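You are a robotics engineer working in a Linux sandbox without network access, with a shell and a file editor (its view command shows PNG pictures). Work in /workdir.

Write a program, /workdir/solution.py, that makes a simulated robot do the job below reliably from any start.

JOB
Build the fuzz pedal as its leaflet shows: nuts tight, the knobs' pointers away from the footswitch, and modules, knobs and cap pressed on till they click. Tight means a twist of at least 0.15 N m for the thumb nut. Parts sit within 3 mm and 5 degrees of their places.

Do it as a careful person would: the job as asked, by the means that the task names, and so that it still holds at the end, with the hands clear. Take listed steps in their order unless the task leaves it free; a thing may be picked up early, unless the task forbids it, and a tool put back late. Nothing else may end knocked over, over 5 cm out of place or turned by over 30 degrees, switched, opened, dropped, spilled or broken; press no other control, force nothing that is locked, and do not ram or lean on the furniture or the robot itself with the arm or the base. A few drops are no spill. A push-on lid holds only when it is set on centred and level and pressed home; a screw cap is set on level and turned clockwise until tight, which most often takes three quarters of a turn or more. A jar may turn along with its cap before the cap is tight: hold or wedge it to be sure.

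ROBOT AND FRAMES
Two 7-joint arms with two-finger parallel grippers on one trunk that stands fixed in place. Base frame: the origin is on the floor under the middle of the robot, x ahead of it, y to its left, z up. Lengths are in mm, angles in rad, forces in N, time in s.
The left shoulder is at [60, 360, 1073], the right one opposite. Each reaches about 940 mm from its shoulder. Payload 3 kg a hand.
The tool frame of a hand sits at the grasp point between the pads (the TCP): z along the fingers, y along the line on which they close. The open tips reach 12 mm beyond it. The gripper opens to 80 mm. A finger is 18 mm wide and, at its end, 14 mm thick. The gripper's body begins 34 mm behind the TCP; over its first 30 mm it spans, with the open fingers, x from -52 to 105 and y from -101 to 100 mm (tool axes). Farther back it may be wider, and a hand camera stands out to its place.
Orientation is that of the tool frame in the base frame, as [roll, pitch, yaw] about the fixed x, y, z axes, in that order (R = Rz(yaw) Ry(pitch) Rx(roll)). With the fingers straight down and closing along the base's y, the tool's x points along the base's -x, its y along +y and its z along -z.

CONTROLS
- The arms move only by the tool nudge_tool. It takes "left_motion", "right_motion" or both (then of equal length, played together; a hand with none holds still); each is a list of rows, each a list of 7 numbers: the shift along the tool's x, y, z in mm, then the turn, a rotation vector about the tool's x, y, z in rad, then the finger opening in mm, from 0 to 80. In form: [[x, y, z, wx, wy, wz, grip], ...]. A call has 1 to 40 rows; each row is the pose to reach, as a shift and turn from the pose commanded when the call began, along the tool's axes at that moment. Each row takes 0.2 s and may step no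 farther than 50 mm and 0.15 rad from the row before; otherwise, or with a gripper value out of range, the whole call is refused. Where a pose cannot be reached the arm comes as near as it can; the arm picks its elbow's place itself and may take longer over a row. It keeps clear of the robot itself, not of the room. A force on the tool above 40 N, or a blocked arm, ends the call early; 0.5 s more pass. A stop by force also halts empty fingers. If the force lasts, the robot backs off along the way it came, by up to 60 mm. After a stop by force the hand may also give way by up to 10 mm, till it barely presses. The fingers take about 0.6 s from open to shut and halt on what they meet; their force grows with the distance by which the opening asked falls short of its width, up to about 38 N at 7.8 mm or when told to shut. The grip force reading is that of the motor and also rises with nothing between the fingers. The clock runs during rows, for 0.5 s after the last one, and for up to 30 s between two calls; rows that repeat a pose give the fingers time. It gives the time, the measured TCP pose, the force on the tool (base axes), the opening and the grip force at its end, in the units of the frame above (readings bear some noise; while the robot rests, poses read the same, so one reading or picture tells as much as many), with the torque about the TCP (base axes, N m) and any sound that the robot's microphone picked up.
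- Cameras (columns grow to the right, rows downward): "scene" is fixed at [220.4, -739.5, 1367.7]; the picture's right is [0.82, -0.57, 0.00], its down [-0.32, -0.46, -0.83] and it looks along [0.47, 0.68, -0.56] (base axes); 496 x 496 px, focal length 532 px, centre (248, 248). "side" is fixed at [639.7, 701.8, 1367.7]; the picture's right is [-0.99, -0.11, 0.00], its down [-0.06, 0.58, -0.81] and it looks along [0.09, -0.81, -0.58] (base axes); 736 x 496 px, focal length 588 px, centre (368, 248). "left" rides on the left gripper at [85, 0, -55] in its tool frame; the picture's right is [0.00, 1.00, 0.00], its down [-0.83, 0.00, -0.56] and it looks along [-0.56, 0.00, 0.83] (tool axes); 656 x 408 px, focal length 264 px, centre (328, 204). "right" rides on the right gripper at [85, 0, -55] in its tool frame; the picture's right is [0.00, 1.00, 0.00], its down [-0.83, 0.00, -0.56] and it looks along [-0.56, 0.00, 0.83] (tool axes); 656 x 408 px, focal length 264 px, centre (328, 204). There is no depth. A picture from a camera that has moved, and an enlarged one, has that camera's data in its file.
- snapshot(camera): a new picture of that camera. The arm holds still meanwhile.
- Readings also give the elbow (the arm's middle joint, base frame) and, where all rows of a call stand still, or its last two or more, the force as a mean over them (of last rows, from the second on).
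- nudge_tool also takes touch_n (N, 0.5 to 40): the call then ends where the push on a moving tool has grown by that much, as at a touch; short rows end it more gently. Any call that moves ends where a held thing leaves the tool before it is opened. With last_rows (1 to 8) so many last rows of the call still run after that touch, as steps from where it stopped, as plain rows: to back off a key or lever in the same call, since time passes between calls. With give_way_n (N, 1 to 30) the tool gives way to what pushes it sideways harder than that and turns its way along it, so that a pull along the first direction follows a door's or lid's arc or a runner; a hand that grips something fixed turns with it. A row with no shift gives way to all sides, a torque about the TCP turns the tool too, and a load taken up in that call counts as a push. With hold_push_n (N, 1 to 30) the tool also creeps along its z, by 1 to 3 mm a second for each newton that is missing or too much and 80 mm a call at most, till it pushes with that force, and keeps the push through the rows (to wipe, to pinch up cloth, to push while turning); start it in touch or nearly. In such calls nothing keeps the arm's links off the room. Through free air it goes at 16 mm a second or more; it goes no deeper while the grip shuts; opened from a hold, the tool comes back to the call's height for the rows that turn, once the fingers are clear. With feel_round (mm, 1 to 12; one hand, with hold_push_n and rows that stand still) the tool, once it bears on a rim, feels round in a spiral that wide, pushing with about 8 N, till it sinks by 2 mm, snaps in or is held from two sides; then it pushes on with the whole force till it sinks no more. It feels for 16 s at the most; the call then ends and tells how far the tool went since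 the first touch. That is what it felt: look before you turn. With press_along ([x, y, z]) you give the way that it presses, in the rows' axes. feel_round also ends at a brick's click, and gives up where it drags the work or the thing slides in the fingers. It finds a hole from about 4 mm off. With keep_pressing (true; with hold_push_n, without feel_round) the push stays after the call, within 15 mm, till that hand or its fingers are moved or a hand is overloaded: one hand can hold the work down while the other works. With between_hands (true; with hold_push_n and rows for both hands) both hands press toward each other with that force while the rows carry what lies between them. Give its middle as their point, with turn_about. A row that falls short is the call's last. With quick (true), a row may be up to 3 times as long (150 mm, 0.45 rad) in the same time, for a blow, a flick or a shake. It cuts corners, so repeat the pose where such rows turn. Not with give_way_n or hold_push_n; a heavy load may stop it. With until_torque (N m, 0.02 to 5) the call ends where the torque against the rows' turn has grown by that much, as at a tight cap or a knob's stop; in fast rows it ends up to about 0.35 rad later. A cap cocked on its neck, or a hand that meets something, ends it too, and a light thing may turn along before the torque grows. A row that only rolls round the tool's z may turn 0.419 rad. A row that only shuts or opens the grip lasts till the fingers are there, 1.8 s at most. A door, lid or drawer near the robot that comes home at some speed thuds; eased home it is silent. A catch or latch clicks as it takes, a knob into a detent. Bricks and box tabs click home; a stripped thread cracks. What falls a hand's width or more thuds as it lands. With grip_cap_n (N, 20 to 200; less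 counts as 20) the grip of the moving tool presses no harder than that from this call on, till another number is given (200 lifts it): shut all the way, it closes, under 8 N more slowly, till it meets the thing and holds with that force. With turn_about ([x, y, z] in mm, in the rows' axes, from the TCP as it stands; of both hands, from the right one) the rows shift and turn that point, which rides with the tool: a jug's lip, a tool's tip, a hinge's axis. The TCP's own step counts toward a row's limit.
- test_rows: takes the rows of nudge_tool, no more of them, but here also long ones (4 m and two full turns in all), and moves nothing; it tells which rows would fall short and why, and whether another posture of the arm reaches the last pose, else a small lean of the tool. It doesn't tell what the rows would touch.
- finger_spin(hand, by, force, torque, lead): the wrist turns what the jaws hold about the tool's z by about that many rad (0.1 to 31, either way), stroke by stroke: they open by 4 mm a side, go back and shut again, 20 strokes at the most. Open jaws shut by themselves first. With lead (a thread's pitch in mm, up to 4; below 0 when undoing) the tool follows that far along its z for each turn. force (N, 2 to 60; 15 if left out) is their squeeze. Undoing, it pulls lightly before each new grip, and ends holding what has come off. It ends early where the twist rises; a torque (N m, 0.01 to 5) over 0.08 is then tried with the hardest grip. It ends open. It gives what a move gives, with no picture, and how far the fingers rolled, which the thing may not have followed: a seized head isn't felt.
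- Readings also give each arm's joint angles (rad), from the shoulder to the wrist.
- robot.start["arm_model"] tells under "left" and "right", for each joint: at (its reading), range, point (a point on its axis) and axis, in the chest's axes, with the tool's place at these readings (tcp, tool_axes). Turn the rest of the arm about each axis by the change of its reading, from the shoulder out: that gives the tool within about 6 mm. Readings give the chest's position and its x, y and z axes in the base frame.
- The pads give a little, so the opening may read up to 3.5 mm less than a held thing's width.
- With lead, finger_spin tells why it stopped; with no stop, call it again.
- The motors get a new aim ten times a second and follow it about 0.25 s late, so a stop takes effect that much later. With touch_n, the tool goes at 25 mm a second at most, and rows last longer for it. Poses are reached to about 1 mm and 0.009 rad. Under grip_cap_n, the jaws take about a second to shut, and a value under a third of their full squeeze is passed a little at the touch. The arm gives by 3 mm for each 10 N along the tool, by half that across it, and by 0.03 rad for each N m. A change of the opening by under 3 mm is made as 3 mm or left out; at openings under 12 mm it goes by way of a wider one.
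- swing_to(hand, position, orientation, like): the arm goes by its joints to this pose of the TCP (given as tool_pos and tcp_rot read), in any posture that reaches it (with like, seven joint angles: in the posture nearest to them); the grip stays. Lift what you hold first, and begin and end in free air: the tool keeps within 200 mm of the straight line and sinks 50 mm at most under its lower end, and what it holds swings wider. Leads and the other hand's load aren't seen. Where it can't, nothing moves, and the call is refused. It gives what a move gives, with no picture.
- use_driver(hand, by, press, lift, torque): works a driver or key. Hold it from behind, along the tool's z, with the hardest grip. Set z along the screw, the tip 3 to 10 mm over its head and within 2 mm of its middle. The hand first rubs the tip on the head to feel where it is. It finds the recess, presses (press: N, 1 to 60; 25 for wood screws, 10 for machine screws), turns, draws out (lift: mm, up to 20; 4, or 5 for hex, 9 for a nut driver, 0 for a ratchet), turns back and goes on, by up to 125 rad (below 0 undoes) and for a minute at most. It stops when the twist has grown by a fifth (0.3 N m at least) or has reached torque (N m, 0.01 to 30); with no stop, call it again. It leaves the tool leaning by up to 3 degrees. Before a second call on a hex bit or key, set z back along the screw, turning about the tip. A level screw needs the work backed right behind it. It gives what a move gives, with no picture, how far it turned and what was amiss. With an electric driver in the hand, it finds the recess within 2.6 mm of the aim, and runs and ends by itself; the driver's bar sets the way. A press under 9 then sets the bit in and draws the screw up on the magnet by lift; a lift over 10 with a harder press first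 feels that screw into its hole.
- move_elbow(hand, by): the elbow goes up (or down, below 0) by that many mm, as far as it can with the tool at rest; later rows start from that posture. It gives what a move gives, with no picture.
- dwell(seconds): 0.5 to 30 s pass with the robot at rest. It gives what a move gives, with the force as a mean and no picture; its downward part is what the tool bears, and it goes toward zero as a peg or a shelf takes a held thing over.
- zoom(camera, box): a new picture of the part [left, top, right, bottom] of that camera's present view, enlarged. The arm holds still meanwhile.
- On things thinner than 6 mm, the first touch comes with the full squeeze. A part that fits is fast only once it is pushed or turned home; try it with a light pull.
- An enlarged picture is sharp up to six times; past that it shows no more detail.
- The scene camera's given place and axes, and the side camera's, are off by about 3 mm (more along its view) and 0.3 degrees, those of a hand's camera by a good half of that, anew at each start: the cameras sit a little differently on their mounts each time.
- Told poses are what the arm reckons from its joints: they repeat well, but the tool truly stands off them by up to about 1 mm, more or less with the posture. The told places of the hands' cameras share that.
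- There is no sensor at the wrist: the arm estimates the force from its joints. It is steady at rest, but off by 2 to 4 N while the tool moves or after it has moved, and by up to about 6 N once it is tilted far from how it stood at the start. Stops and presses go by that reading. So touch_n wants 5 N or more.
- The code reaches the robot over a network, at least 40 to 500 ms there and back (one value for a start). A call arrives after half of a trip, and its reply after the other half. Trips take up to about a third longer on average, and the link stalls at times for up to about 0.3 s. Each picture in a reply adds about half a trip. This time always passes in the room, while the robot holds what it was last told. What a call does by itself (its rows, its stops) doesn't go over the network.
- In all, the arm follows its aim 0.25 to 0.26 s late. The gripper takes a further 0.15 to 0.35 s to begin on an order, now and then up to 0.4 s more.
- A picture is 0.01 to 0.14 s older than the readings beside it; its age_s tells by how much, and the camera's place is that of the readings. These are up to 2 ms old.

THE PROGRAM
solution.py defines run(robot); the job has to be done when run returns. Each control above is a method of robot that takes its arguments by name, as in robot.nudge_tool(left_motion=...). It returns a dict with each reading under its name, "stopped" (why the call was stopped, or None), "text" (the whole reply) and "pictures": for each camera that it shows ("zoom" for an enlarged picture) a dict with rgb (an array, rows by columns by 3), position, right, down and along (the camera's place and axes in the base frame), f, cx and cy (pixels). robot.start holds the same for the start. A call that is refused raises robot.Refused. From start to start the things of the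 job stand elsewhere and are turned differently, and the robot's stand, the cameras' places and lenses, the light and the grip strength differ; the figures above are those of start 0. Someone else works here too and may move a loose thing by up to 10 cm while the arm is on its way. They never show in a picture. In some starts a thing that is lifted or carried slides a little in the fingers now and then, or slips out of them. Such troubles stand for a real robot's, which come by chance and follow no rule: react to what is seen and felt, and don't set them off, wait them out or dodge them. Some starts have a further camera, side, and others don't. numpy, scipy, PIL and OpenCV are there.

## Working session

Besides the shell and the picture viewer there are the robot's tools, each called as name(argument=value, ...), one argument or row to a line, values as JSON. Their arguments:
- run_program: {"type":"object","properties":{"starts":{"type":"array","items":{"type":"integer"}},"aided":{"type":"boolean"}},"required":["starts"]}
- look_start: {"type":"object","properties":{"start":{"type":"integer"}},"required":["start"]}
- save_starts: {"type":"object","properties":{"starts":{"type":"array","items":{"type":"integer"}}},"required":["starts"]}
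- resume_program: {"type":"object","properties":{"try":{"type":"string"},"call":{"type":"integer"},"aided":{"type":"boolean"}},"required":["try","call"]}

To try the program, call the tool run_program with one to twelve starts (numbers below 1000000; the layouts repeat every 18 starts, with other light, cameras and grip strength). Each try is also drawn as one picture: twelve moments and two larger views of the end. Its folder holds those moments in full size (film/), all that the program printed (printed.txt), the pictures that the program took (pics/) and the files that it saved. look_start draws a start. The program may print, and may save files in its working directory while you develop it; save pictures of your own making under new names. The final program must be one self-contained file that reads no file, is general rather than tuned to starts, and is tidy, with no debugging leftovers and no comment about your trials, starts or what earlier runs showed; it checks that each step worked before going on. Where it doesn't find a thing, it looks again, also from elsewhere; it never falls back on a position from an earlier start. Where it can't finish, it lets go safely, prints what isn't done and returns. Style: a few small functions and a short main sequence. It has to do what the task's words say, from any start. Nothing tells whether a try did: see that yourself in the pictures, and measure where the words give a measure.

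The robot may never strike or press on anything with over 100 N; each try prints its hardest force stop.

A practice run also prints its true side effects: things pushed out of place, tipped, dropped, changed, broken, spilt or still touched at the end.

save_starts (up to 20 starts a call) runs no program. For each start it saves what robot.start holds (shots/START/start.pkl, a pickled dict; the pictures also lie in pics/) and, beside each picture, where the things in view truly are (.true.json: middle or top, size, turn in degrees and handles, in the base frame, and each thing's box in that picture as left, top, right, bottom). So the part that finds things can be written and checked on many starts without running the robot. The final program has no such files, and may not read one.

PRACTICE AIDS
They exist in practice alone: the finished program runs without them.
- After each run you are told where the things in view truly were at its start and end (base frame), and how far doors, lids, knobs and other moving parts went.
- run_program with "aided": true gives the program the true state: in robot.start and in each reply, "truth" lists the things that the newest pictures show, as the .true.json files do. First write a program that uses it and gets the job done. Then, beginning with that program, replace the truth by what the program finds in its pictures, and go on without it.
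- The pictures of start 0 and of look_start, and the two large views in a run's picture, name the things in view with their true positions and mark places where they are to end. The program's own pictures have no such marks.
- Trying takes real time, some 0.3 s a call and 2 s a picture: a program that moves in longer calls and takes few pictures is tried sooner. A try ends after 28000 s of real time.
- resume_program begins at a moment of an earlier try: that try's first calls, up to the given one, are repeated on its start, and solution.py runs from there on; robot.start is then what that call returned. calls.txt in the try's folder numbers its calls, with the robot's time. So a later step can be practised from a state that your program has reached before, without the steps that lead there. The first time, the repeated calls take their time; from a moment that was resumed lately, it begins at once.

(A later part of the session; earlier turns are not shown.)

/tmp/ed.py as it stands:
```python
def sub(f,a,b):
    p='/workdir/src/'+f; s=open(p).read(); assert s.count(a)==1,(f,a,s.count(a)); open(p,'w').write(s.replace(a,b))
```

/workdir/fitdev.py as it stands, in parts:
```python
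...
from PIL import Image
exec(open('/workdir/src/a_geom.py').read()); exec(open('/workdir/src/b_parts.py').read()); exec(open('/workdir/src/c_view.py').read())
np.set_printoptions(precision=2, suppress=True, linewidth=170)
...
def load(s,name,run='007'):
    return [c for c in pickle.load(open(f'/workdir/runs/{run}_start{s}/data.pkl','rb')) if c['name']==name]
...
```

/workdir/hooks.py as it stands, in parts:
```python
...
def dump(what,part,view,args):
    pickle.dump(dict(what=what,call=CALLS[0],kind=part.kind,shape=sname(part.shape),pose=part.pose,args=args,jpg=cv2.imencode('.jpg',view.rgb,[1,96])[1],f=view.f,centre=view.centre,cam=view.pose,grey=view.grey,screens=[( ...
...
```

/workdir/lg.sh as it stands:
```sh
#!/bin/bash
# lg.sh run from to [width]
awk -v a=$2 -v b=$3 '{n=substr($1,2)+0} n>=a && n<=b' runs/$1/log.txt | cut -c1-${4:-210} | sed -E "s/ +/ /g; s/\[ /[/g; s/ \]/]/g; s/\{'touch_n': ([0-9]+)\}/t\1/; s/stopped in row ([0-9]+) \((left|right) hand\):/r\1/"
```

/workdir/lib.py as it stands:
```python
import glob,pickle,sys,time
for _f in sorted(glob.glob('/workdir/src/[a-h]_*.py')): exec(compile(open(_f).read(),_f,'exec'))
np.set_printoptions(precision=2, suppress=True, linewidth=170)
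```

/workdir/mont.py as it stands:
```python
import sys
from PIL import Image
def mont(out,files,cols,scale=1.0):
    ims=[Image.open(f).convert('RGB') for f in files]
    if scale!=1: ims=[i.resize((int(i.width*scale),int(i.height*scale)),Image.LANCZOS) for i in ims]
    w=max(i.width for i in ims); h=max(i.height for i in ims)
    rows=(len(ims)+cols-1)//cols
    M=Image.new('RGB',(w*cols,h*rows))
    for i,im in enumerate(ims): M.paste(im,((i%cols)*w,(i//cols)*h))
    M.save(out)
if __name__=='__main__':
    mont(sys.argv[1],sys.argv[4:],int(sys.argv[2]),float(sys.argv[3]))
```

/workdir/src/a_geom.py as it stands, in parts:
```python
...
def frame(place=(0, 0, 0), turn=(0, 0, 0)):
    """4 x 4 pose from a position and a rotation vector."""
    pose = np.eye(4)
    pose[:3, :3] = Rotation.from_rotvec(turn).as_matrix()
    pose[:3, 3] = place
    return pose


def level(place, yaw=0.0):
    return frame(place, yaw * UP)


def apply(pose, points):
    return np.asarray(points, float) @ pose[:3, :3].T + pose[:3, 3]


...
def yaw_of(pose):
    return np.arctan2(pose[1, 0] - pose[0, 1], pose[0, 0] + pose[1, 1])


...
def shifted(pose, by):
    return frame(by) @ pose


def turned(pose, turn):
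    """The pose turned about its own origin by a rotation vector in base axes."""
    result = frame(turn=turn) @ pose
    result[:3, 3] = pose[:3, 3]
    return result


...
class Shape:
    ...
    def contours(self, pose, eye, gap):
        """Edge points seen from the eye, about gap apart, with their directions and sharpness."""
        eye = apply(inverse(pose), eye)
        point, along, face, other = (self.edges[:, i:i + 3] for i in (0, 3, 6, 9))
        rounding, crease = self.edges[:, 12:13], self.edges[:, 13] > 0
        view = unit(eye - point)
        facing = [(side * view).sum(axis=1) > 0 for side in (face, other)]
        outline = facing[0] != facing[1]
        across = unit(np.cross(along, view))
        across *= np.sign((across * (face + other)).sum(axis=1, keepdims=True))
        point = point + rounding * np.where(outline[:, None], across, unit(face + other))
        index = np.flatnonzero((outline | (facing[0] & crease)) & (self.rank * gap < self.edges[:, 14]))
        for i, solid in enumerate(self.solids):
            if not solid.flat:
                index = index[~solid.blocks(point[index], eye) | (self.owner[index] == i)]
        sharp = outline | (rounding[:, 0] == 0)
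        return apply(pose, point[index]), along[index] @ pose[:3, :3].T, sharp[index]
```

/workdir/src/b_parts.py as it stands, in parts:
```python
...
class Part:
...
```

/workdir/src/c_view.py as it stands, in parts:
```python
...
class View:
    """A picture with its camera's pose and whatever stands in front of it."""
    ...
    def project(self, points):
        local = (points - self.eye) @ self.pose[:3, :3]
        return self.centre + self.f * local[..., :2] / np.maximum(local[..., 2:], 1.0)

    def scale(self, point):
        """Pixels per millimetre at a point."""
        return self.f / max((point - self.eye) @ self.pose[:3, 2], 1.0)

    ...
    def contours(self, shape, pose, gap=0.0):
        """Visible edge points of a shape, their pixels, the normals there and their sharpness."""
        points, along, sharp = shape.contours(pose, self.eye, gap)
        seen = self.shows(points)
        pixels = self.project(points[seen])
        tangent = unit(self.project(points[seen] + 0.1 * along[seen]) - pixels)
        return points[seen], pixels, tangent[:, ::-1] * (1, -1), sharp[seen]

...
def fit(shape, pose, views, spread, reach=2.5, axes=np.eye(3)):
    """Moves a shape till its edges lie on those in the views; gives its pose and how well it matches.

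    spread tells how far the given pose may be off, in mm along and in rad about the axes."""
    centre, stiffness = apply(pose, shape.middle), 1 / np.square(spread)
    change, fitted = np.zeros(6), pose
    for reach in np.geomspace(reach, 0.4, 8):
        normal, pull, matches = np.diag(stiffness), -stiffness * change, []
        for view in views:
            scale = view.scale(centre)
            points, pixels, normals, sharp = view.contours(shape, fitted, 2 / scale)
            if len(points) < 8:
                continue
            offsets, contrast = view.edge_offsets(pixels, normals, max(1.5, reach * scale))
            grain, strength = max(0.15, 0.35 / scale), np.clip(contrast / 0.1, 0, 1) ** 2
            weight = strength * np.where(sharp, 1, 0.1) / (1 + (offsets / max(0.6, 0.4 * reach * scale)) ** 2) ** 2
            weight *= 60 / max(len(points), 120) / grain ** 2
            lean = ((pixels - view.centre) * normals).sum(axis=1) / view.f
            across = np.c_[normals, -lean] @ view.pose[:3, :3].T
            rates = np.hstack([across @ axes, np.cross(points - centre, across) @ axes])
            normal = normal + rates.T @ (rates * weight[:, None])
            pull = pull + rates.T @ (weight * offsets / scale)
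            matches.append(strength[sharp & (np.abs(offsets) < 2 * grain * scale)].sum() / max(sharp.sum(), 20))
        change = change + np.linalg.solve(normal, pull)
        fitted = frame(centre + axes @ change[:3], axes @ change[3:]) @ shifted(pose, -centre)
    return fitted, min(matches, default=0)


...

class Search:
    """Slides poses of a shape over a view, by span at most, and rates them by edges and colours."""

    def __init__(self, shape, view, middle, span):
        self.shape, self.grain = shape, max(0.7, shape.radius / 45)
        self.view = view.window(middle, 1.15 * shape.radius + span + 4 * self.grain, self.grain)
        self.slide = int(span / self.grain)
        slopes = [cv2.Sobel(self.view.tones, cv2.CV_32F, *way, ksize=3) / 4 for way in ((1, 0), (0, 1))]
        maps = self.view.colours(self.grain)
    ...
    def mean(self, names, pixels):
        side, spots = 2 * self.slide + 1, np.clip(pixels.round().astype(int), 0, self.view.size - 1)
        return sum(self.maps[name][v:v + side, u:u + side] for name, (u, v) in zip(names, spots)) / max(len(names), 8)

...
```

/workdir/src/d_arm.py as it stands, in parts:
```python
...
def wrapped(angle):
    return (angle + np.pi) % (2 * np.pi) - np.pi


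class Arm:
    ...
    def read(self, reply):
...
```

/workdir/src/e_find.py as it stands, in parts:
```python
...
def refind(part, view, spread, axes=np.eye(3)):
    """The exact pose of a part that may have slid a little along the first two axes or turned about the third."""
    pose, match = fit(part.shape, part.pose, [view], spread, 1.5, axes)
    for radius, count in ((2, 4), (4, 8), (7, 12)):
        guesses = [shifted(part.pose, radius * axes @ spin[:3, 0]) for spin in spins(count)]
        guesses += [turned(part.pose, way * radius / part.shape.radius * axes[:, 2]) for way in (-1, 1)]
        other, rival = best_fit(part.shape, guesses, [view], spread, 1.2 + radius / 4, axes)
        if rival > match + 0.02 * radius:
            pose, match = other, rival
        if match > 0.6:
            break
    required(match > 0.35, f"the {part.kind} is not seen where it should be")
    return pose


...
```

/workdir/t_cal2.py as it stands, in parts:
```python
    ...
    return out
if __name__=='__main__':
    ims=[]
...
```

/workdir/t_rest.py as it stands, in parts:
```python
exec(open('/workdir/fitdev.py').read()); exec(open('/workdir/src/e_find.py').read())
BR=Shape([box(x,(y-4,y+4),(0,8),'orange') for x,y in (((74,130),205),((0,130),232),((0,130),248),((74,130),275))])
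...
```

View /tmp/m.png

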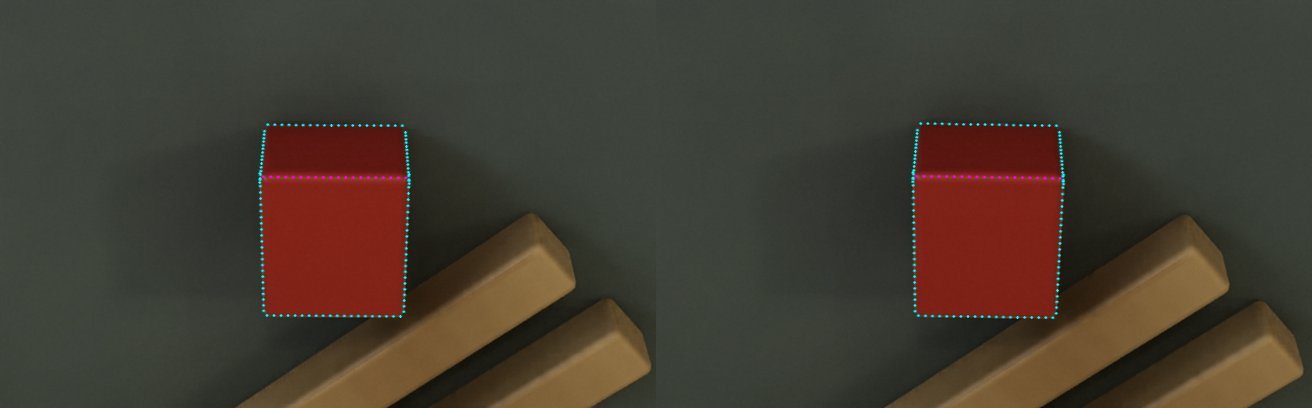

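```bash
cd /workdir; ./lg.sh 038_start37 60 200 | grep -v "^\[[0-9]* [0-9]*s\] [lr] [0-9] .*g 80" | cut -c1-190 | sed -n 1,110p
```

```text
[60 127s] refind battery m 0.98/7 [660.3 36.51 810.85] yaw -0.9 lean 0.6 d [-0.26 0.1 0.03] [0. -0.4 -0.2] | T [-2.1 -0.4 -0.6] yaw -1 tilt 1
[61 127s] refind case m 0.61/7 [688.37 -2.73 747.46] yaw -0.3 lean 0.0 d [-0.11 0.04 0.03] [-0. -0. 0.1] | T [-0.6 -0.7 -0.6] yaw 0 tilt 0
[62 131s] l 4 [658.61 34.97 820.81] e [0.22 -0.38 0.27] [-4. 1. -1.] F [0.1 1.7 0.2] g 0.0 25.7 q 
[63 133s] l 9 [658.71 35.67 793.11] e [0.32 0.32 -0.43] [4. 3. -1.] F [1.3 2.5 2.3] g 0.0 25.7 t8 q 
[64 133s] refind battery m 0.70/7 [659.12 35.65 770.29] yaw -0.3 lean 0.3 d [0.04 -0.01 0.02] [-0. -0.4 0.] | T [-2.2 -0.4 -1.2] yaw 0 tilt 1
[65 133s] refind case m 0.73/7 [688.38 -2.78 747.52] yaw -0.4 lean 0.0 d [0.01 -0.05 0.05] [-0. -0. -0.] | T [-0.6 -0.8 -0.5] yaw 0 tilt 0
[66 137s] l 6 [658.29 35.25 786.53] e [-0.18 -0.07 -0.03] [4. -4. 1.] F [-0.8 2.5 1.3] g 0.0 25.7 t8 q 
[67 142s] l 21 [658.59 34.75 775.93] e [0.12 -0.57 2.37] [1. -1. 1.] F [-0.5 1. 5.5] g 0.0 25.7 t6 q 
[67 142s] INSERTED battery [0.15 -0.56 -0.63] yaw 0.1 lean 0.1
[68 145s] l 2 [658.29 34.25 776.43] e [-0.3 -0.5 0.5] [2. -1. -0.] F [1. -1.1 0.4] g 29.7 29.4 q 
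[69 147s] l 8 [658.29 34.65 818.33] e [0. 0.4 -3.1] [-2. 0. 0.] F [0.5 2.6 0.] g 29.7 29.8 q 
[70 148s] l 3 [657.99 35.75 821.63] e [0.1 0.32 0.13] [-1. 4. 3.] F [0.5 2.1 0.3] g 29.7 29.8 q 
[71 148s] refind case m 0.66/7 [687.76 -1.89 747.49] yaw -0.9 lean 0.0 d [-0.01 0. -0.01] [-0. 0. -0.] | T [-0.2 -0.9 -0.6] yaw -1 tilt 0
[72 148s] refind battery m 0.96/7 [657.89 36.04 754.2] yaw -0.8 lean 0.6 d [-0.78 -0.49 0.7] [-0.1 -0.6 0.] | T [-2.5 -0.9 -0.3] yaw -1 tilt 0
[72 148s] CHECKPOINT mountboard real 238s
[72 148s] TAKE board [809.47 209.12 779.32]
[73 152s] l 3 [658.28 36.01 824.16] e [0. 0. 0.22] [-0. 0. 0.] F [0.1 0.6 0.2] g 24.0 23.6 q 
[74 155s] l 8 [845.18 220.51 847.16] e [0.29 0.58 0.38] [-1. 2. 1.] F [0.3 3.5 0.1] g 24.0 23.6 q 
[75 155s] locate board r 1.44 m 0.46 [812.89 210.31 755.36] yaw -163.2 lean 1.3 d [1.53 0.9 -2.] [0. -0. -0.] | T [-1. 0. -0.7] yaw -163 tilt 0
[76 158s] l 3 [846.73 220.9 826.37] e [0.38 0.16 0.48] [-1. 3. 4.] F [1.4 1.4 1.2] g 24.0 23.6 q 
[77 161s] l 6 [846.03 220.9 801.47] e [-0.32 0.16 0.58] [-1. 3. 4.] F [1. 1.6 1.9] g 24.0 23.6 t10 q 
[78 161s] fit board m 0.58 [812.62 210.17 755.36] yaw -163.1 lean 0.2 d [0.15 -0.21 0.04] [0.2 1.1 0.1] | T [-0.9 -0.2 -0.6] yaw -163 tilt 0
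[79 164s] l 5 [846.7 220.73 792.66] e [0.16 0.13 0.38] [0. -7. 1.] F [1. 2.2 1.8] g 24.0 23.6 t8 q 
[80 166s] l 7 [846.5 220.63 780.46] e [-0.04 0.03 0.18] [-1. -2. 1.] F [0.5 2. 1.3] g 24.0 23.6 t8 q 
[81 167s] l 2 [846.6 220.63 780.56] e [0.1 0. 0.1] [-0. 1. -2.] F [-0.1 2.2 1.5] g 0.0 17.1 q 
[81 167s] TOOK left w 18 cost 0.54 tilt 0.15 final
[82 167s] refind board m 0.75/7 [812.37 209.91 755.41] yaw -162.8 lean 0.2 d [0.34 0.12 0.06] [-0.1 0.1 0.1] | T [-1.1 -0.4 -0.6] yaw -163 tilt 0
[83 171s] l 6 [846.51 220.44 837.8] e [0.5 0.1 -0.42] [1. -2. -0.] F [1.1 2.2 0.6] g 0.0 17.1 q 
[84 176s] l 20 [707.61 62.54 837.8] e [-0.37 0.46 -0.3] [4. 2. -0.] F [0.2 2.1 -0.2] g 0.0 17.1 q [0.2 0.8 0.2 -0.2 1. -1.6]
[85 178s] l 10 [651.91 -0.46 838.5] e [-0.66 0.8 0.28] [-2. 3. 2.] F [-0.1 2. 0.1] g 0.0 17.1 q [0.2 0.9 0.5 -0.3 1.1 -2.5]
[86 178s] refind board m 0.71/7 [687.15 -0.75 813.34] yaw -0.7 lean 0.4 d [-0.02 -0.01 0.02] [-0.1 0.1 -0.] | T [-1.3 -0.7 -0.7] yaw -1 tilt 0
[87 178s] refind case m 0.60/7 [689.8 -2.69 747.44] yaw -0.7 lean 0.0 d [1.39 -0.16 0.02] [0. -0. 1.5] | T [1.8 -1.7 -0.6] yaw -1 tilt 0
[88 184s] l 5 [654.74 -2.23 822.53] e [0.12 -0.06 -0.08] [-2. 2. -6.] F [1.1 0.3 0.4] g 0.0 17.1 q 
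[89 186s] l 8 [654.94 -2.73 803.13] e [0.32 -0.56 2.52] [2. -16. -4.] F [-0.6 1.4 5.2] g 0.0 17.1 t8 q 
[90 186s] refind board m 0.41/31 [690.4 -3.17 781.] yaw -0.5 lean 1.5 d [-0.42 0.02 2.1] [0.2 -0.7 -0.1] | T [-0.7 -1.3 -1.] yaw 0 tilt 5
[91 186s] refind case m 0.42/31 [689.6 -2.35 747.6] yaw 1.3 lean 0.0 d [-0.2 0.33 0.16] [0. 0. 2.] | T [1.6 -1.3 -0.4] yaw -1 tilt 0
[92 200s] l 8 [653.65 -2.82 789.13] e [-1.2 0.34 -2.98] [4. 17. -2.] F [-0.1 0.5 0.6] g 0.0 17.1 t8 q 
[93 204s] l 16 [654.65 -2.92 783.73] e [-0.2 0.24 3.62] [-1. 7. 5.] F [1.3 1.9 2.5] g 0.0 17.1 t6 r14 TOUCH q 
[93 204s] INSERTED board [-0.37 0.41 0.37] yaw 0.3 lean 0.4
[94 206s] l 2 [654.65 -2.92 783.83] e [0. 0. 0.1] [-0. 0. 0.] F [1.4 2. 0.8] g 21.1 21.1 q 
[95 208s] l 8 [654.85 -3.12 828.03] e [0.2 -0.2 -0.8] [-0. 0. 0.] F [0.8 2.6 -0.9] g 21.1 21.1 q 
[96 210s] l 3 [653.65 -3.12 828.93] e [-0.47 0.05 -0.57] [-1. -3. -5.] F [0. 1. 0.9] g 21.1 21.1 q 
[97 210s] refind case m 0.43/31 [695.53 -5.64 747.69] yaw 5.0 lean 0.0 d [0.6 0.09 0.1] [-0. 0. 1.] | T [-1.5 -0.6 -0.4] yaw 5 tilt 0
[98 210s] REFIND FAILED board best 0.24 [695.53 -5.64 759.69] yaw 5.0 lean 0.0 d [0. 0. 0.] [0. -0. 0.] | T [7. -2.5 -5.3] yaw 1 tilt 8
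[98 210s] TROUBLE the board is not seen where it should be attempt>mount>check_seat>seen_in_place>refind>required
[99 225s] l 5 [653.23 -3.02 900.1] e [-0.5 0.8 0.1] [-2. -3. 0.] F [-0.3 0.3 -1.2] g 21.1 21.1 q 
[107 237s] r 21 [639.57 -239.97 1060.15] e [-0.43 0.03 0.15] [-0. -6. -6.] F [-0.8 1.1 1.1] g 80.0 79.7 q [0.1 -0. 0. -0.4 0.2 -2.6]
[112 237s] SURVEY mat [752.25 -65.04 745.13] yaw 0.1 lean 0.0
[112 237s] case [699.83 -2.02 775.64] yaw 2.9 lean 0.0 True
[112 237s] board [701.33 -1.94 781.69] yaw 2.9 lean 0.0 True
[112 237s] battery [666.88 34.35 762.23] yaw 2.9 lean 0.0 True
[112 237s] lid [853.21 -289.26 769.38] yaw -1.3 lean 0.4 
[112 237s] nut [619.27 -245.25 751.76] yaw 17.1 lean 0.2 
[112 237s] nut [605.92 -12.73 751.48] yaw -3.3 lean 0.2 
[112 237s] red [604.2 244.73 752.57] yaw 99.0 lean 90.3 
[112 237s] yellow [707.43 -184.95 752.31] yaw 75.7 lean 90.2 
[112 237s] cap [723.91 -316.93 750.82] yaw -6.4 lean 0.1 
[112 237s] knob [777.64 -423. 753.64] yaw -147.5 lean 0.3 
[112 237s] knob [796.94 -164.44 754.29] yaw 161.7 lean 0.4 
[112 237s] knob [618.87 -206.27 753.93] yaw 76.1 lean 0.1 
[113 257s] r 21 [540.55 -430.24 999.68] e [0.55 -0.24 -0.32] [1. 1. 1.] F [-0.2 1.4 0.6] g 80.0 79.7 q [-0.1 -0.1 -0.1 -0. 0.9 -1.3]
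[114 260s] l 10 [663.93 -4.09 829.99] e [-0.44 -0.27 0.4] [1. 0. -2.] F [1.8 2.2 1.2] g 80.0 80.0 q [0.2 0.9 0.5 -0.3 1.1 -2.4]
[115 260s] REFIND FAILED case best 0.33 [700.36 -6.25 747.72] yaw 6.3 lean 0.0 d [0. 0. 0.] [-0. -0. -0.] | T [3.4 -1.2 -0.3] yaw 5 tilt 0
[115 260s] TROUBLE the case is not seen where it should be attempt>mount>check_seat>seen_in_place>see_pedal>refind>required
[124 280s] r 21 [640.05 -239.24 1059.98] e [0.05 0.76 -0.02] [-2. 1. -2.] F [-0.3 2. 1.] g 80.0 79.7 q [0.2 -0. 0. -0.4 0.3 -2.6]
[129 280s] SURVEY mat [752.25 -65.04 745.13] yaw 0.1 lean 0.0
[129 280s] case [698.05 -2.65 775.68] yaw 4.8 lean 0.0 True
[129 280s] board [699.55 -2.53 781.73] yaw 4.8 lean 0.0 True
[129 280s] battery [663.93 32.61 762.28] yaw 4.8 lean 0.0 True
[129 280s] lid [853.15 -289.58 768.86] yaw -1.3 lean 0.5 
[129 280s] nut [619.14 -245.5 751.6] yaw 15.0 lean 0.3 
[129 280s] nut [605.72 -13.25 751.59] yaw 11.8 lean 0.2 
[129 280s] red [604.19 244.66 752.56] yaw 98.8 lean 90.3 
[129 280s] yellow [707.29 -185.22 752.33] yaw 75.3 lean 90.2 
[129 280s] cap [723.69 -317.23 750.82] yaw -7.7 lean 0.1 
[129 280s] knob [777.38 -423.24 753.74] yaw -148.2 lean 0.2 
[129 280s] knob [796.72 -164.83 754.48] yaw 161.2 lean 0.4 
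[129 280s] knob [618.59 -206.6 753.72] yaw 75.7 lean 0.2 
[130 299s] r 21 [540.42 -429.99 999.39] e [0.42 0.01 -0.61] [2. -4. 4.] F [-0.6 0.5 0.1] g 80.0 79.7 q [-0.1 -0.1 -0.1 -0. 0.9 -1.3]
[131 302s] l 10 [663.2 -5.76 829.37] e [0.53 -0.14 -0.27] [-5. 2. 4.] F [1.9 2.5 0.2] g 80.0 80.0 q [0.1 0.9 0.5 -0.4 1.1 -2.4]
[132 302s] REFIND FAILED case best 0.39 [698.43 -2.15 747.65] yaw 5.0 lean 0.0 d [0. 0. 0.] [0. 0. -0.] | T [1.4 2.9 -0.4] yaw 5 tilt 0
[132 302s] TROUBLE the case is not seen where it should be attempt>mount>check_seat>seen_in_place>see_pedal>refind>required
[141 322s] r 21 [640.32 -240.19 1059.69] e [0.32 -0.19 -0.31] [-3. -5. 2.] F [-0.7 1.4 1.4] g 80.0 79.7 q [0.2 -0. 0. -0.4 0.2 -2.6]
[146 322s] SURVEY mat [752.25 -65.04 745.13] yaw 0.1 lean 0.0
[146 322s] case [697.8 -3.78 775.61] yaw 4.8 lean 0.0 True
[146 322s] board [699.3 -3.65 781.66] yaw 4.8 lean 0.0 True
[146 322s] battery [663.67 31.48 762.2] yaw 4.8 lean 0.0 True
[146 322s] lid [853.1 -289.25 768.92] yaw -1.3 lean 0.4 
[146 322s] nut [619.03 -245.24 751.74] yaw 12.7 lean 0.2 
[146 322s] nut [605.63 -13. 751.73] yaw 12.4 lean 0.2 
[146 322s] red [604.25 244.59 752.42] yaw 98.1 lean 90.3 
[146 322s] yellow [707.17 -184.97 752.34] yaw 75.3 lean 90.2 
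[146 322s] cap [723.59 -316.86 750.97] yaw -6.4 lean 0.1 
[146 322s] knob [777.33 -422.88 753.75] yaw -148.4 lean 0.2 
[146 322s] knob [796.55 -164.5 754.5] yaw 161.9 lean 0.3 
[146 322s] knob [618.6 -206.35 753.82] yaw 76.5 lean 0.2 
[147 342s] r 21 [539.77 -430.02 999.92] e [-0.23 -0.02 -0.08] [2. -1. 1.] F [-1.4 1.3 0.9] g 80.0 79.7 q [-0. -0.1 -0.1 -0. 0.9 -1.3]
[148 345s] l 10 [662.79 -7.33 829.77] e [0.37 -0.57 0.22] [-3. 0. 1.] F [1.7 1.7 1.4] g 80.0 80.0 q [0.1 0.9 0.5 -0.4 1.1 -2.3]
[149 345s] REFIND FAILED case best 0.32 [697.93 -5.48 747.68] yaw 6.7 lean 0.0 d [0. 0. 0.] [0. 0. 0.] | T [0.9 -0.5 -0.4] yaw 5 tilt 0
[149 345s] TROUBLE the case is not seen where it should be attempt>mount>check_seat>seen_in_place>see_pedal>refind>required
[158 365s] r 21 [640.27 -239.92 1059.82] e [0.27 0.08 -0.18] [-2. 2. -2.] F [-1.1 0.3 0.8] g 80.0 79.7 q [0.2 -0. 0. -0.4 0.3 -2.6]
[163 365s] SURVEY mat [752.25 -65.04 745.13] yaw 0.1 lean 0.0
[163 365s] case [697.92 -3.6 775.63] yaw 4.8 lean 0.0 True
[163 365s] board [699.42 -3.47 781.68] yaw 4.8 lean 0.0 True
[163 365s] battery [663.8 31.66 762.22] yaw 4.8 lean 0.0 True
[163 365s] lid [853. -289.03 769.54] yaw -1.3 lean 0.4 
[163 365s] nut [619.15 -245.17 751.52] yaw -1.1 lean 0.2 
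[163 365s] nut [605.71 -12.61 751.58] yaw 11.1 lean 0.2 
[163 365s] red [603.74 245.02 752.35] yaw 99.7 lean 90.3 
[163 365s] yellow [707.34 -184.69 752.19] yaw 75.5 lean 90.2 
```

```bash
cd /workdir; d=runs/038_start37/o; python mont.py /tmp/m.png 2 1.2 $d/0071_case.jpg $d/0087_case.jpg $d/0090_board.jpg $d/0091_case.jpg $d/0097_case.jpg $d/0115_case.jpg
```

```text
(no output)
```

View /tmp/m.png

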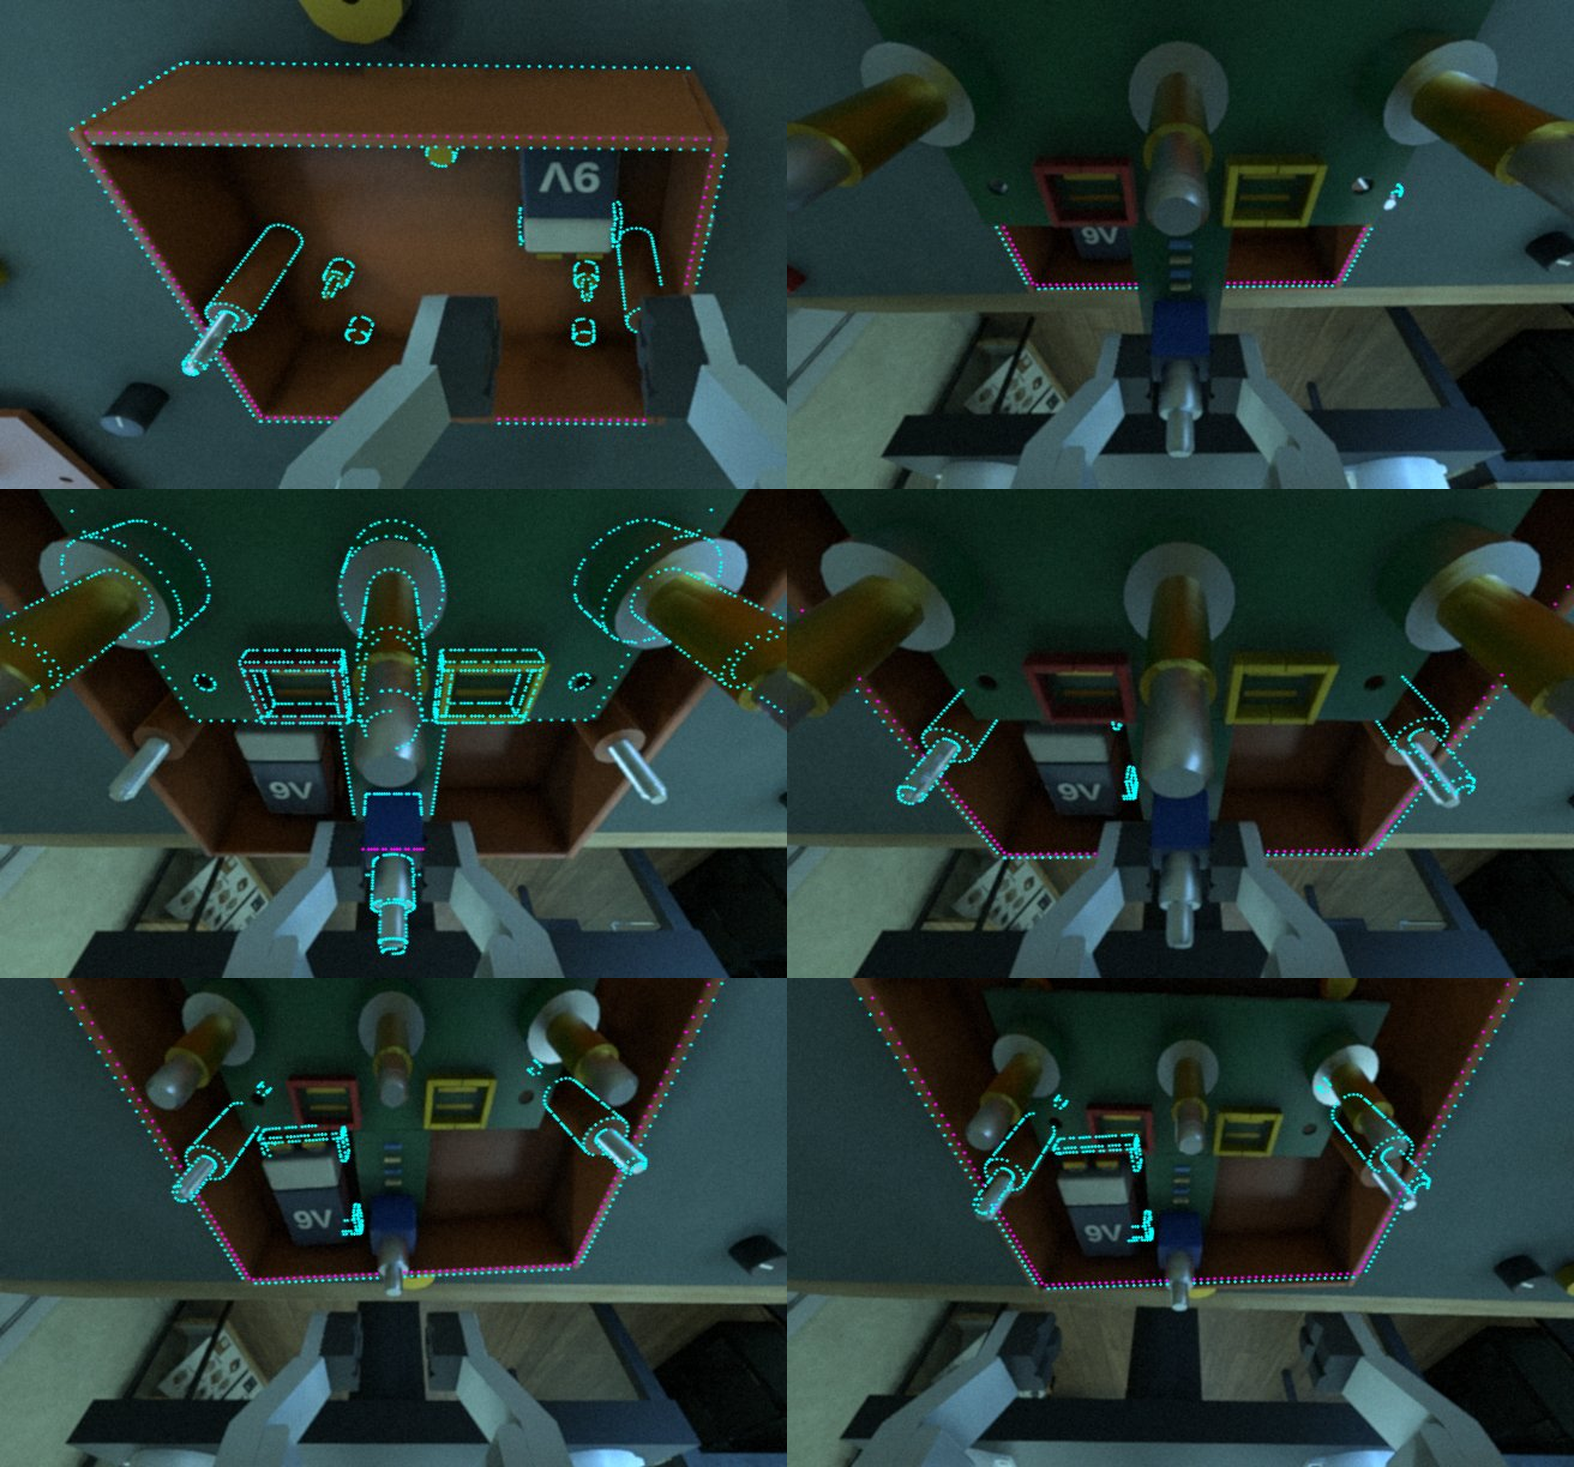

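```bash
cd /workdir; cat > t_fits.py <<'EOF'
exec(open('/workdir/lib.py').read())
import os
KINDS={'nine volt battery':'battery','circuit board':'board','pedal lid':'lid','red clipping module':'red','yellow clipping module':'yellow','thumb nut':'nut','pedal knob':'knob','footswitch cap':'cap','pedal board':'mat','pedal case':'case'}
def records(run):
    f=open(f'runs/{run}/fits.pkl','rb')
    while True:
        try: r=pickle.load(f)
        except EOFError: return
        r['run']=run; yield r
def view_of(r):
    return View(cv2.imdecode(r['jpg'],1),r['f'],r['centre'],r['cam'],r['grey'],[(FINGER if a=='FINGER' else SHAPES[a],b) for a,b in r['screens']])
def part_of(r):
    p=Part(r['kind'],r['pose']); p.shape=SHAPES[r['shape']]; return p
def truth_of(r):
    ts=[t for t in r['truth'] or [] if KINDS.get(t['name'])==r['kind']]
    return min(ts,key=lambda t:np.linalg.norm(r['pose'][:3,3]-t['centre'])) if ts else None
def err(r,pose):
    t=truth_of(r); mid=apply(pose,SHAPES[r['kind']].middle)
    return np.r_[(mid-t['centre'])[:2],np.degrees(wrapped(yaw_of(pose)-np.radians(t['yaw']+90)))]
EOF
python - <<'EOF'
exec(open('/workdir/t_fits.py').read())
from collections import Counter
for d in sorted(glob.glob('runs/038*')):
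    print(d,Counter((r['what'][0],r['shape']) for r in records(d[5:]) if r['truth']))
EOF
```

```text
runs/038_start36 Counter({('r', 'shut case'): 20, ('r', 'knob'): 17, ('t', 'shut case'): 14, ('r', 'case'): 13, ('t', 'case'): 10, ('r', 'nut'): 8, ('r', 'board'): 7, ('r', 'yellow'): 7, ('r', 'battery'): 4, ('r', 'lid'): 4, ('r', 'red'): 3, ('r', 'cap'): 3})
runs/038_start37 Counter({('r', 'case'): 13, ('t', 'case'): 11, ('r', 'battery'): 4, ('r', 'board'): 4})
runs/038_start38 Counter({('r', 'shut case'): 17, ('r', 'case'): 15, ('t', 'case'): 12, ('r', 'knob'): 12, ('t', 'shut case'): 11, ('r', 'board'): 8, ('r', 'nut'): 8, ('r', 'red'): 7, ('r', 'yellow'): 7, ('r', 'battery'): 4, ('r', 'lid'): 4, ('r', 'cap'): 3})
runs/038_start44 Counter({('r', 'case'): 14, ('t', 'case'): 11, ('r', 'board'): 7, ('r', 'yellow'): 7, ('r', 'nut'): 7, ('r', 'battery'): 4, ('r', 'lid'): 4, ('r', 'shut case'): 4, ('r', 'red'): 3, ('t', 'shut case'): 2})
runs/038_start45 Counter({('r', 'case'): 15, ('t', 'case'): 12, ('r', 'nut'): 9, ('r', 'board'): 8, ('r', 'red'): 7, ('r', 'yellow'): 7, ('r', 'shut case'): 5, ('r', 'battery'): 4, ('r', 'lid'): 4, ('t', 'shut case'): 3})
runs/038_start47 Counter({('r', 'case'): 13, ('t', 'case'): 10, ('r', 'nut'): 7, ('r', 'board'): 6, ('r', 'battery'): 4, ('r', 'lid'): 4, ('r', 'shut case'): 4, ('r', 'red'): 3, ('r', 'yellow'): 3, ('t', 'shut case'): 2})
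runs/038_start48 Counter({('r', 'case'): 15, ('t', 'case'): 12, ('r', 'board'): 8, ('r', 'red'): 7, ('r', 'yellow'): 7, ('r', 'nut'): 7, ('r', 'battery'): 4, ('r', 'lid'): 4, ('r', 'shut case'): 4, ('t', 'shut case'): 2})
runs/038_start49 Counter({('r', 'shut case'): 18, ('r', 'case'): 14, ('r', 'knob'): 13, ('t', 'shut case'): 12, ('t', 'case'): 11, ('r', 'nut'): 8, ('r', 'board'): 7, ('r', 'yellow'): 7, ('r', 'battery'): 4, ('r', 'lid'): 4, ('r', 'red'): 3, ('r', 'cap'): 3})
runs/038_start50 Counter({('r', 'shut case'): 19, ('r', 'case'): 14, ('r', 'knob'): 14, ('t', 'shut case'): 13, ('t', 'case'): 11, ('r', 'nut'): 8, ('r', 'board'): 7, ('r', 'red'): 7, ('r', 'battery'): 4, ('r', 'lid'): 4, ('r', 'yellow'): 3, ('r', 'cap'): 3})
runs/038_start51 Counter({('r', 'case'): 8, ('t', 'case'): 6, ('r', 'battery'): 4, ('r', 'board'): 4})
runs/038_start52 Counter({('r', 'shut case'): 18, ('r', 'case'): 15, ('r', 'knob'): 13, ('t', 'case'): 12, ('t', 'shut case'): 12, ('r', 'red'): 11, ('r', 'board'): 8, ('r', 'nut'): 8, ('r', 'battery'): 4, ('r', 'lid'): 4, ('r', 'yellow'): 3, ('r', 'cap'): 3})
runs/038_start53 Counter({('r', 'case'): 16, ('t', 'case'): 13, ('r', 'board'): 9, ('r', 'yellow'): 9, ('r', 'red'): 7, ('r', 'nut'): 7, ('r', 'battery'): 4, ('r', 'lid'): 4, ('r', 'shut case'): 4, ('t', 'shut case'): 2})
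```

```bash
cd /workdir; cat > /tmp/t1.py <<'EOF'
exec(open('/workdir/t_fits.py').read())
for r in records('038_start37'):
    if r['what']=='refind' and r['shape']=='case' and r['call'] in (87,91,97,115,132,149):
        v=view_of(r); t=truth_of(r); p=part_of(r); t0=time.time()
        true=level((t['centre'][0]-0.5,t['centre'][1]-0.8,r['pose'][2,3]),np.radians(t['yaw']+90))
        a,m=fit(p.shape,true,[v],PEDAL_SPREAD,1.0); dt=time.time()-t0
        res=[]
        for dx,dy,dw in product((-3,0,3),(-3,0,3),(-.04,0,.04)):
            b,mb=fit(p.shape,turned(shifted(true,(dx,dy,0)),dw*UP),[v],PEDAL_SPREAD,2.0); res.append((mb,*err(r,b)))
        res=np.array(sorted(res)[::-1])
        print(r['call'],'true',err(r,a),f'{m:.2f} {dt:.2f}s','prior',err(r,r['pose']),'good',(np.abs(res[:,1:]-err(r,a)).max(1)<.7).sum()); print(res[[0,1,2,8,14]])
EOF
python /tmp/t1.py
```

```text
87 true [ 0.39 -1.39 -1.12] 0.49 0.18s prior [ 0.41 -1.52 -1.16] good 2
[[ 0.62  1.78 -0.31  0.33]
 [ 0.6   1.87 -0.5   0.29]
 [ 0.58  1.82 -1.75  0.33]
 [ 0.46  0.25 -1.56 -1.46]
 [ 0.31  1.04  0.5   1.25]]
91 true [-0.82 -0.98  0.05] 0.59 0.18s prior [ 1.8  -1.68  0.33] good 1
[[ 0.62 -0.88 -1.02  0.08]
 [ 0.4   1.7  -3.6   0.26]
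 [ 0.39 -3.39 -0.64 -2.17]
 [ 0.32 -3.01  2.31  0.39]
 [ 0.27 -3.24 -4.11 -0.32]]
97 true [-0.91 -0.7   0.04] 0.34 0.19s prior [-2.06 -0.73 -1.03] good 1
[[ 0.35 -0.98 -0.68  0.04]
 [ 0.3   2.52 -4.07  0.2 ]
 [ 0.3  -0.53 -3.44 -2.02]
 [ 0.23 -0.24  2.23  2.32]
 [ 0.21 -3.17 -3.83  0.11]]
115 true [-0.67 -0.7   0.06] 0.28 0.18s prior [ 3.37 -1.24  1.28] good 1
[[ 0.33 -0.96 -0.71 -0.1 ]
 [ 0.3   0.27 -0.33  1.9 ]
 [ 0.3  -0.19 -3.59 -2.21]
 [ 0.24  2.59 -3.68 -2.04]
 [ 0.22  2.53  1.97  1.79]]
132 true [-0.81 -0.85  0.01] 0.31 0.19s prior [1.44 2.86 0.02] good 1
[[ 0.38 -1.07 -0.78 -0.2 ]
 [ 0.27  0.   -4.14 -2.56]
 [ 0.27 -0.02 -1.1  -2.19]
 [ 0.25  2.56 -3.85 -0.15]
 [ 0.23  1.84 -0.62  2.39]]
149 true [-0.41 -0.78  0.43] 0.32 0.19s prior [ 0.93 -0.47  1.68] good 1
[[ 0.34 -0.29 -3.89 -2.7 ]
 [ 0.33 -3.51 -0.86 -2.09]
 [ 0.32 -0.72 -0.87  0.29]
 [ 0.25 -2.69  1.94  2.05]
 [ 0.23  2.73  2.35  2.33]]
```

```bash
cd /workdir; cat > /tmp/e2.py <<'EOF'
exec(open('/tmp/ed.py').read())
sub('a_geom.py','''        sharp = outline | (rounding[:, 0] == 0)
''','''        sharp = np.where(outline, 1, 1 / (1 + (rounding[:, 0] / 0.8) ** 4))
''')
sub('c_view.py','weight = strength * np.where(sharp, 1, 0.1) / (1','weight = strength * sharp / (1')
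sub('c_view.py','''matches.append(strength[sharp & (np.abs(offsets) < 2 * grain * scale)].sum() / max(sharp.sum(), 20))''',
 '''matches.append(strength * (np.abs(offsets) < 2 * grain * scale) @ sharp / max(sharp.sum(), 20))''')
sub('c_view.py','''class Search:''','''def sweep(shape, pose, view, span, axes):
    """The pose, slid by span at most along the first two axes and turned about the third, that lies most on edges."""
    centre = apply(pose, shape.middle)
    points, _, normals, sharp = view.contours(shape, pose, 5 / view.scale(centre))
    steps, options = np.linspace(-span, span, 21), [(0, pose)]
    blur = span * view.scale(centre) / 25
    smooth = cv2.GaussianBlur(view.tones, (0, 0), blur)
    slopes = [cv2.Sobel(smooth, cv2.CV_32F, *way, ksize=3) * np.hypot(blur, 2) / 4 for way in ((1, 0), (0, 1))]
    shifts = np.array(list(product(steps, steps))) @ axes[:, :2].T
    for step in steps if len(points) else ():
        turn = frame(centre, step / shape.radius * axes[:, 2]) @ frame(-centre)
        pixels = view.project(apply(turn, points) + shifts[:, None]).astype(np.float32)
        across = sum(cv2.remap(slope, pixels, None, cv2.INTER_LINEAR) * normal[:, None] for slope, normal in zip(slopes, normals.T))
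        contrast = (across ** 2).sum(axis=2)
        ratings = contrast / (contrast + 0.01) @ sharp
        options.append((ratings.max(), shifted(turn @ pose, shifts[ratings.argmax()])))
    return max(options, key=lambda option: option[0])[1]


class Search:''')
s=open('/workdir/src/e_find.py').read()
a=s.index('    pose, match = fit(part.shape, part.pose, [view], spread, 1.5, axes)'); b=s.index('    required(match > 0.35')
s=s[:a]+'''    pose, match = fit(part.shape, part.pose, [view], spread, 1.5, axes)
    for span in (3, 8):
        other, rival = fit(part.shape, sweep(part.shape, part.pose, view, span, axes), [view], spread, 1.0, axes)
        if rival > match + 0.01 * span:
            pose, match = other, rival
'''+s[b:]
open('/workdir/src/e_find.py','w').write(s)
EOF
python /tmp/e2.py; cat > t_bench.py <<'EOF'
src=__import__('os').environ.get('SRC','src')
exec(open('/workdir/t_fits.py').read().replace("exec(open('/workdir/lib.py').read())","exec(open('/workdir/lib.py').read().replace('/src/','/'+src+'/'))"))
from multiprocessing import Pool
M=[0]; _req=required
def required(v,l): return v
_fit=fit; MM={}
def fit(*a,**k):
    o,m=_fit(*a,**k); MM[o.tobytes()]=m; return o,m
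def one(r):
    cv2.setNumThreads(1)
    v=view_of(r); p=part_of(r); t0=time.time(); a=refind(p,v,*r['args']); dt=time.time()-t0; m=MM[a.tobytes()]
    rng=np.random.default_rng(r['call']); axes=r['args'][1] if len(r['args'])>1 else np.eye(3); devs=[]
    for k in range(2):
        d=rng.uniform(-4,4,3); c=apply(a,p.shape.middle)
        q=frame(c+axes[:,:2]@d[:2],axes[:,2]*d[2]/max(p.shape.radius,40))@frame(-c)@a
        b=refind(p.at(q),v,*r['args']); devs.append(np.linalg.norm(apply(b,p.shape.corners)-apply(a,p.shape.corners),axis=1).max() if r['shape'] not in('nut','cap') else np.linalg.norm((a-b)[:3,3]))
    return dict(run=r['run'],call=r['call'],shape=r['shape'],held=len(r['args'])>1,m=m,dt=dt,err=err(r,a),devs=devs,pose=a,prior=r['pose'])
if __name__=='__main__':
    shapes=sys.argv[2].split(','); every=int(sys.argv[3])
    rs=[r for d in sorted(glob.glob('runs/'+os.environ.get('RUNS','038*'))) for r in records(d[5:]) if r['what']=='refind' and r['truth'] and truth_of(r) and (r['shape'] in shapes or shapes==['all'])]
    rs=[r for i,r in enumerate(rs) if i%every==0 or '37' in r['run']]
    out=Pool(2).map(one,rs); pickle.dump(out,open(f'/tmp/bench_{sys.argv[1]}.pkl','wb'))
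    for key in sorted({(o['shape'],o['held']) for o in out}):
        os_=[o for o in out if (o['shape'],o['held'])==key]; devs=np.array([o['devs'] for o in os_]); ms=[o['m'] for o in os_]
        print(key,len(os_),'m',np.percentile(ms,[0,10,50]),'dt',np.mean([o['dt'] for o in os_]).round(2),'dev>1:',(devs>1).mean().round(2),'dev med',np.median(devs).round(2),'yaw sd',np.std([o['err'][2] for o in os_]).round(2))
    for o in out:
        if o['shape'] in('case','shut case','board','lid') and (abs(o['err'][2])>0.95 or o['m']<.4) or max(o['devs'])>1 and os.environ.get('V'): print(o['run'],o['call'],o['shape'],o['held'],f"m {o['m']:.2f}",o['err'],np.array(o['devs']))
EOF
time V=1 python t_bench.py new case 2
```

```text
('case', False) 90 m [0.22 0.48 0.63] dt 1.87 dev>1: 0.08 dev med 0.09 yaw sd 0.35
038_start36 98 case False m 0.60 [ 0.2   0.53 -0.2 ] [1.3  0.38]
038_start37 87 case False m 0.48 [ 0.42 -1.55 -1.2 ] [0.33 0.17]
038_start37 97 case False m 0.31 [-1.64 -0.49 -0.64] [1.74 1.77]
038_start37 115 case False m 0.22 [ 3.59 -1.15  1.6 ] [7.28 7.53]
038_start37 132 case False m 0.33 [ 1.76  2.98 -0.15] [5.14 0.14]
038_start37 149 case False m 0.36 [-1.36 -0.9  -0.11] [0.72 0.12]
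038_start37 166 case False m 0.34 [-1.07 -0.52 -0.26] [0.16 1.25]
038_start37 183 case False m 0.35 [-1.12 -0.64 -0.2 ] [0.52 0.15]
038_start38 314 case False m 0.69 [-1.07  0.27 -0.43] [2.02 0.02]
038_start44 250 case False m 0.75 [ 0.67 -0.52  0.01] [2.69 0.16]
038_start44 260 case False m 0.65 [ 0.13 -0.68 -0.11] [2.21 0.03]
038_start47 201 case False m 0.72 [ 1.09 -0.4  -0.03] [1.15 0.04]
038_start48 139 case False m 0.68 [-0.07 -0.34  0.03] [0.15 3.98]
038_start52 73 case False m 0.52 [ 0.13  0.02 -0.2 ] [0.3  1.09]
038_start53 326 case False m 0.79 [-4.83 -0.69 -0.26] [0.41 3.66]
real	4m17.828s
user	6m27.441s
sys	0m18.442s
```

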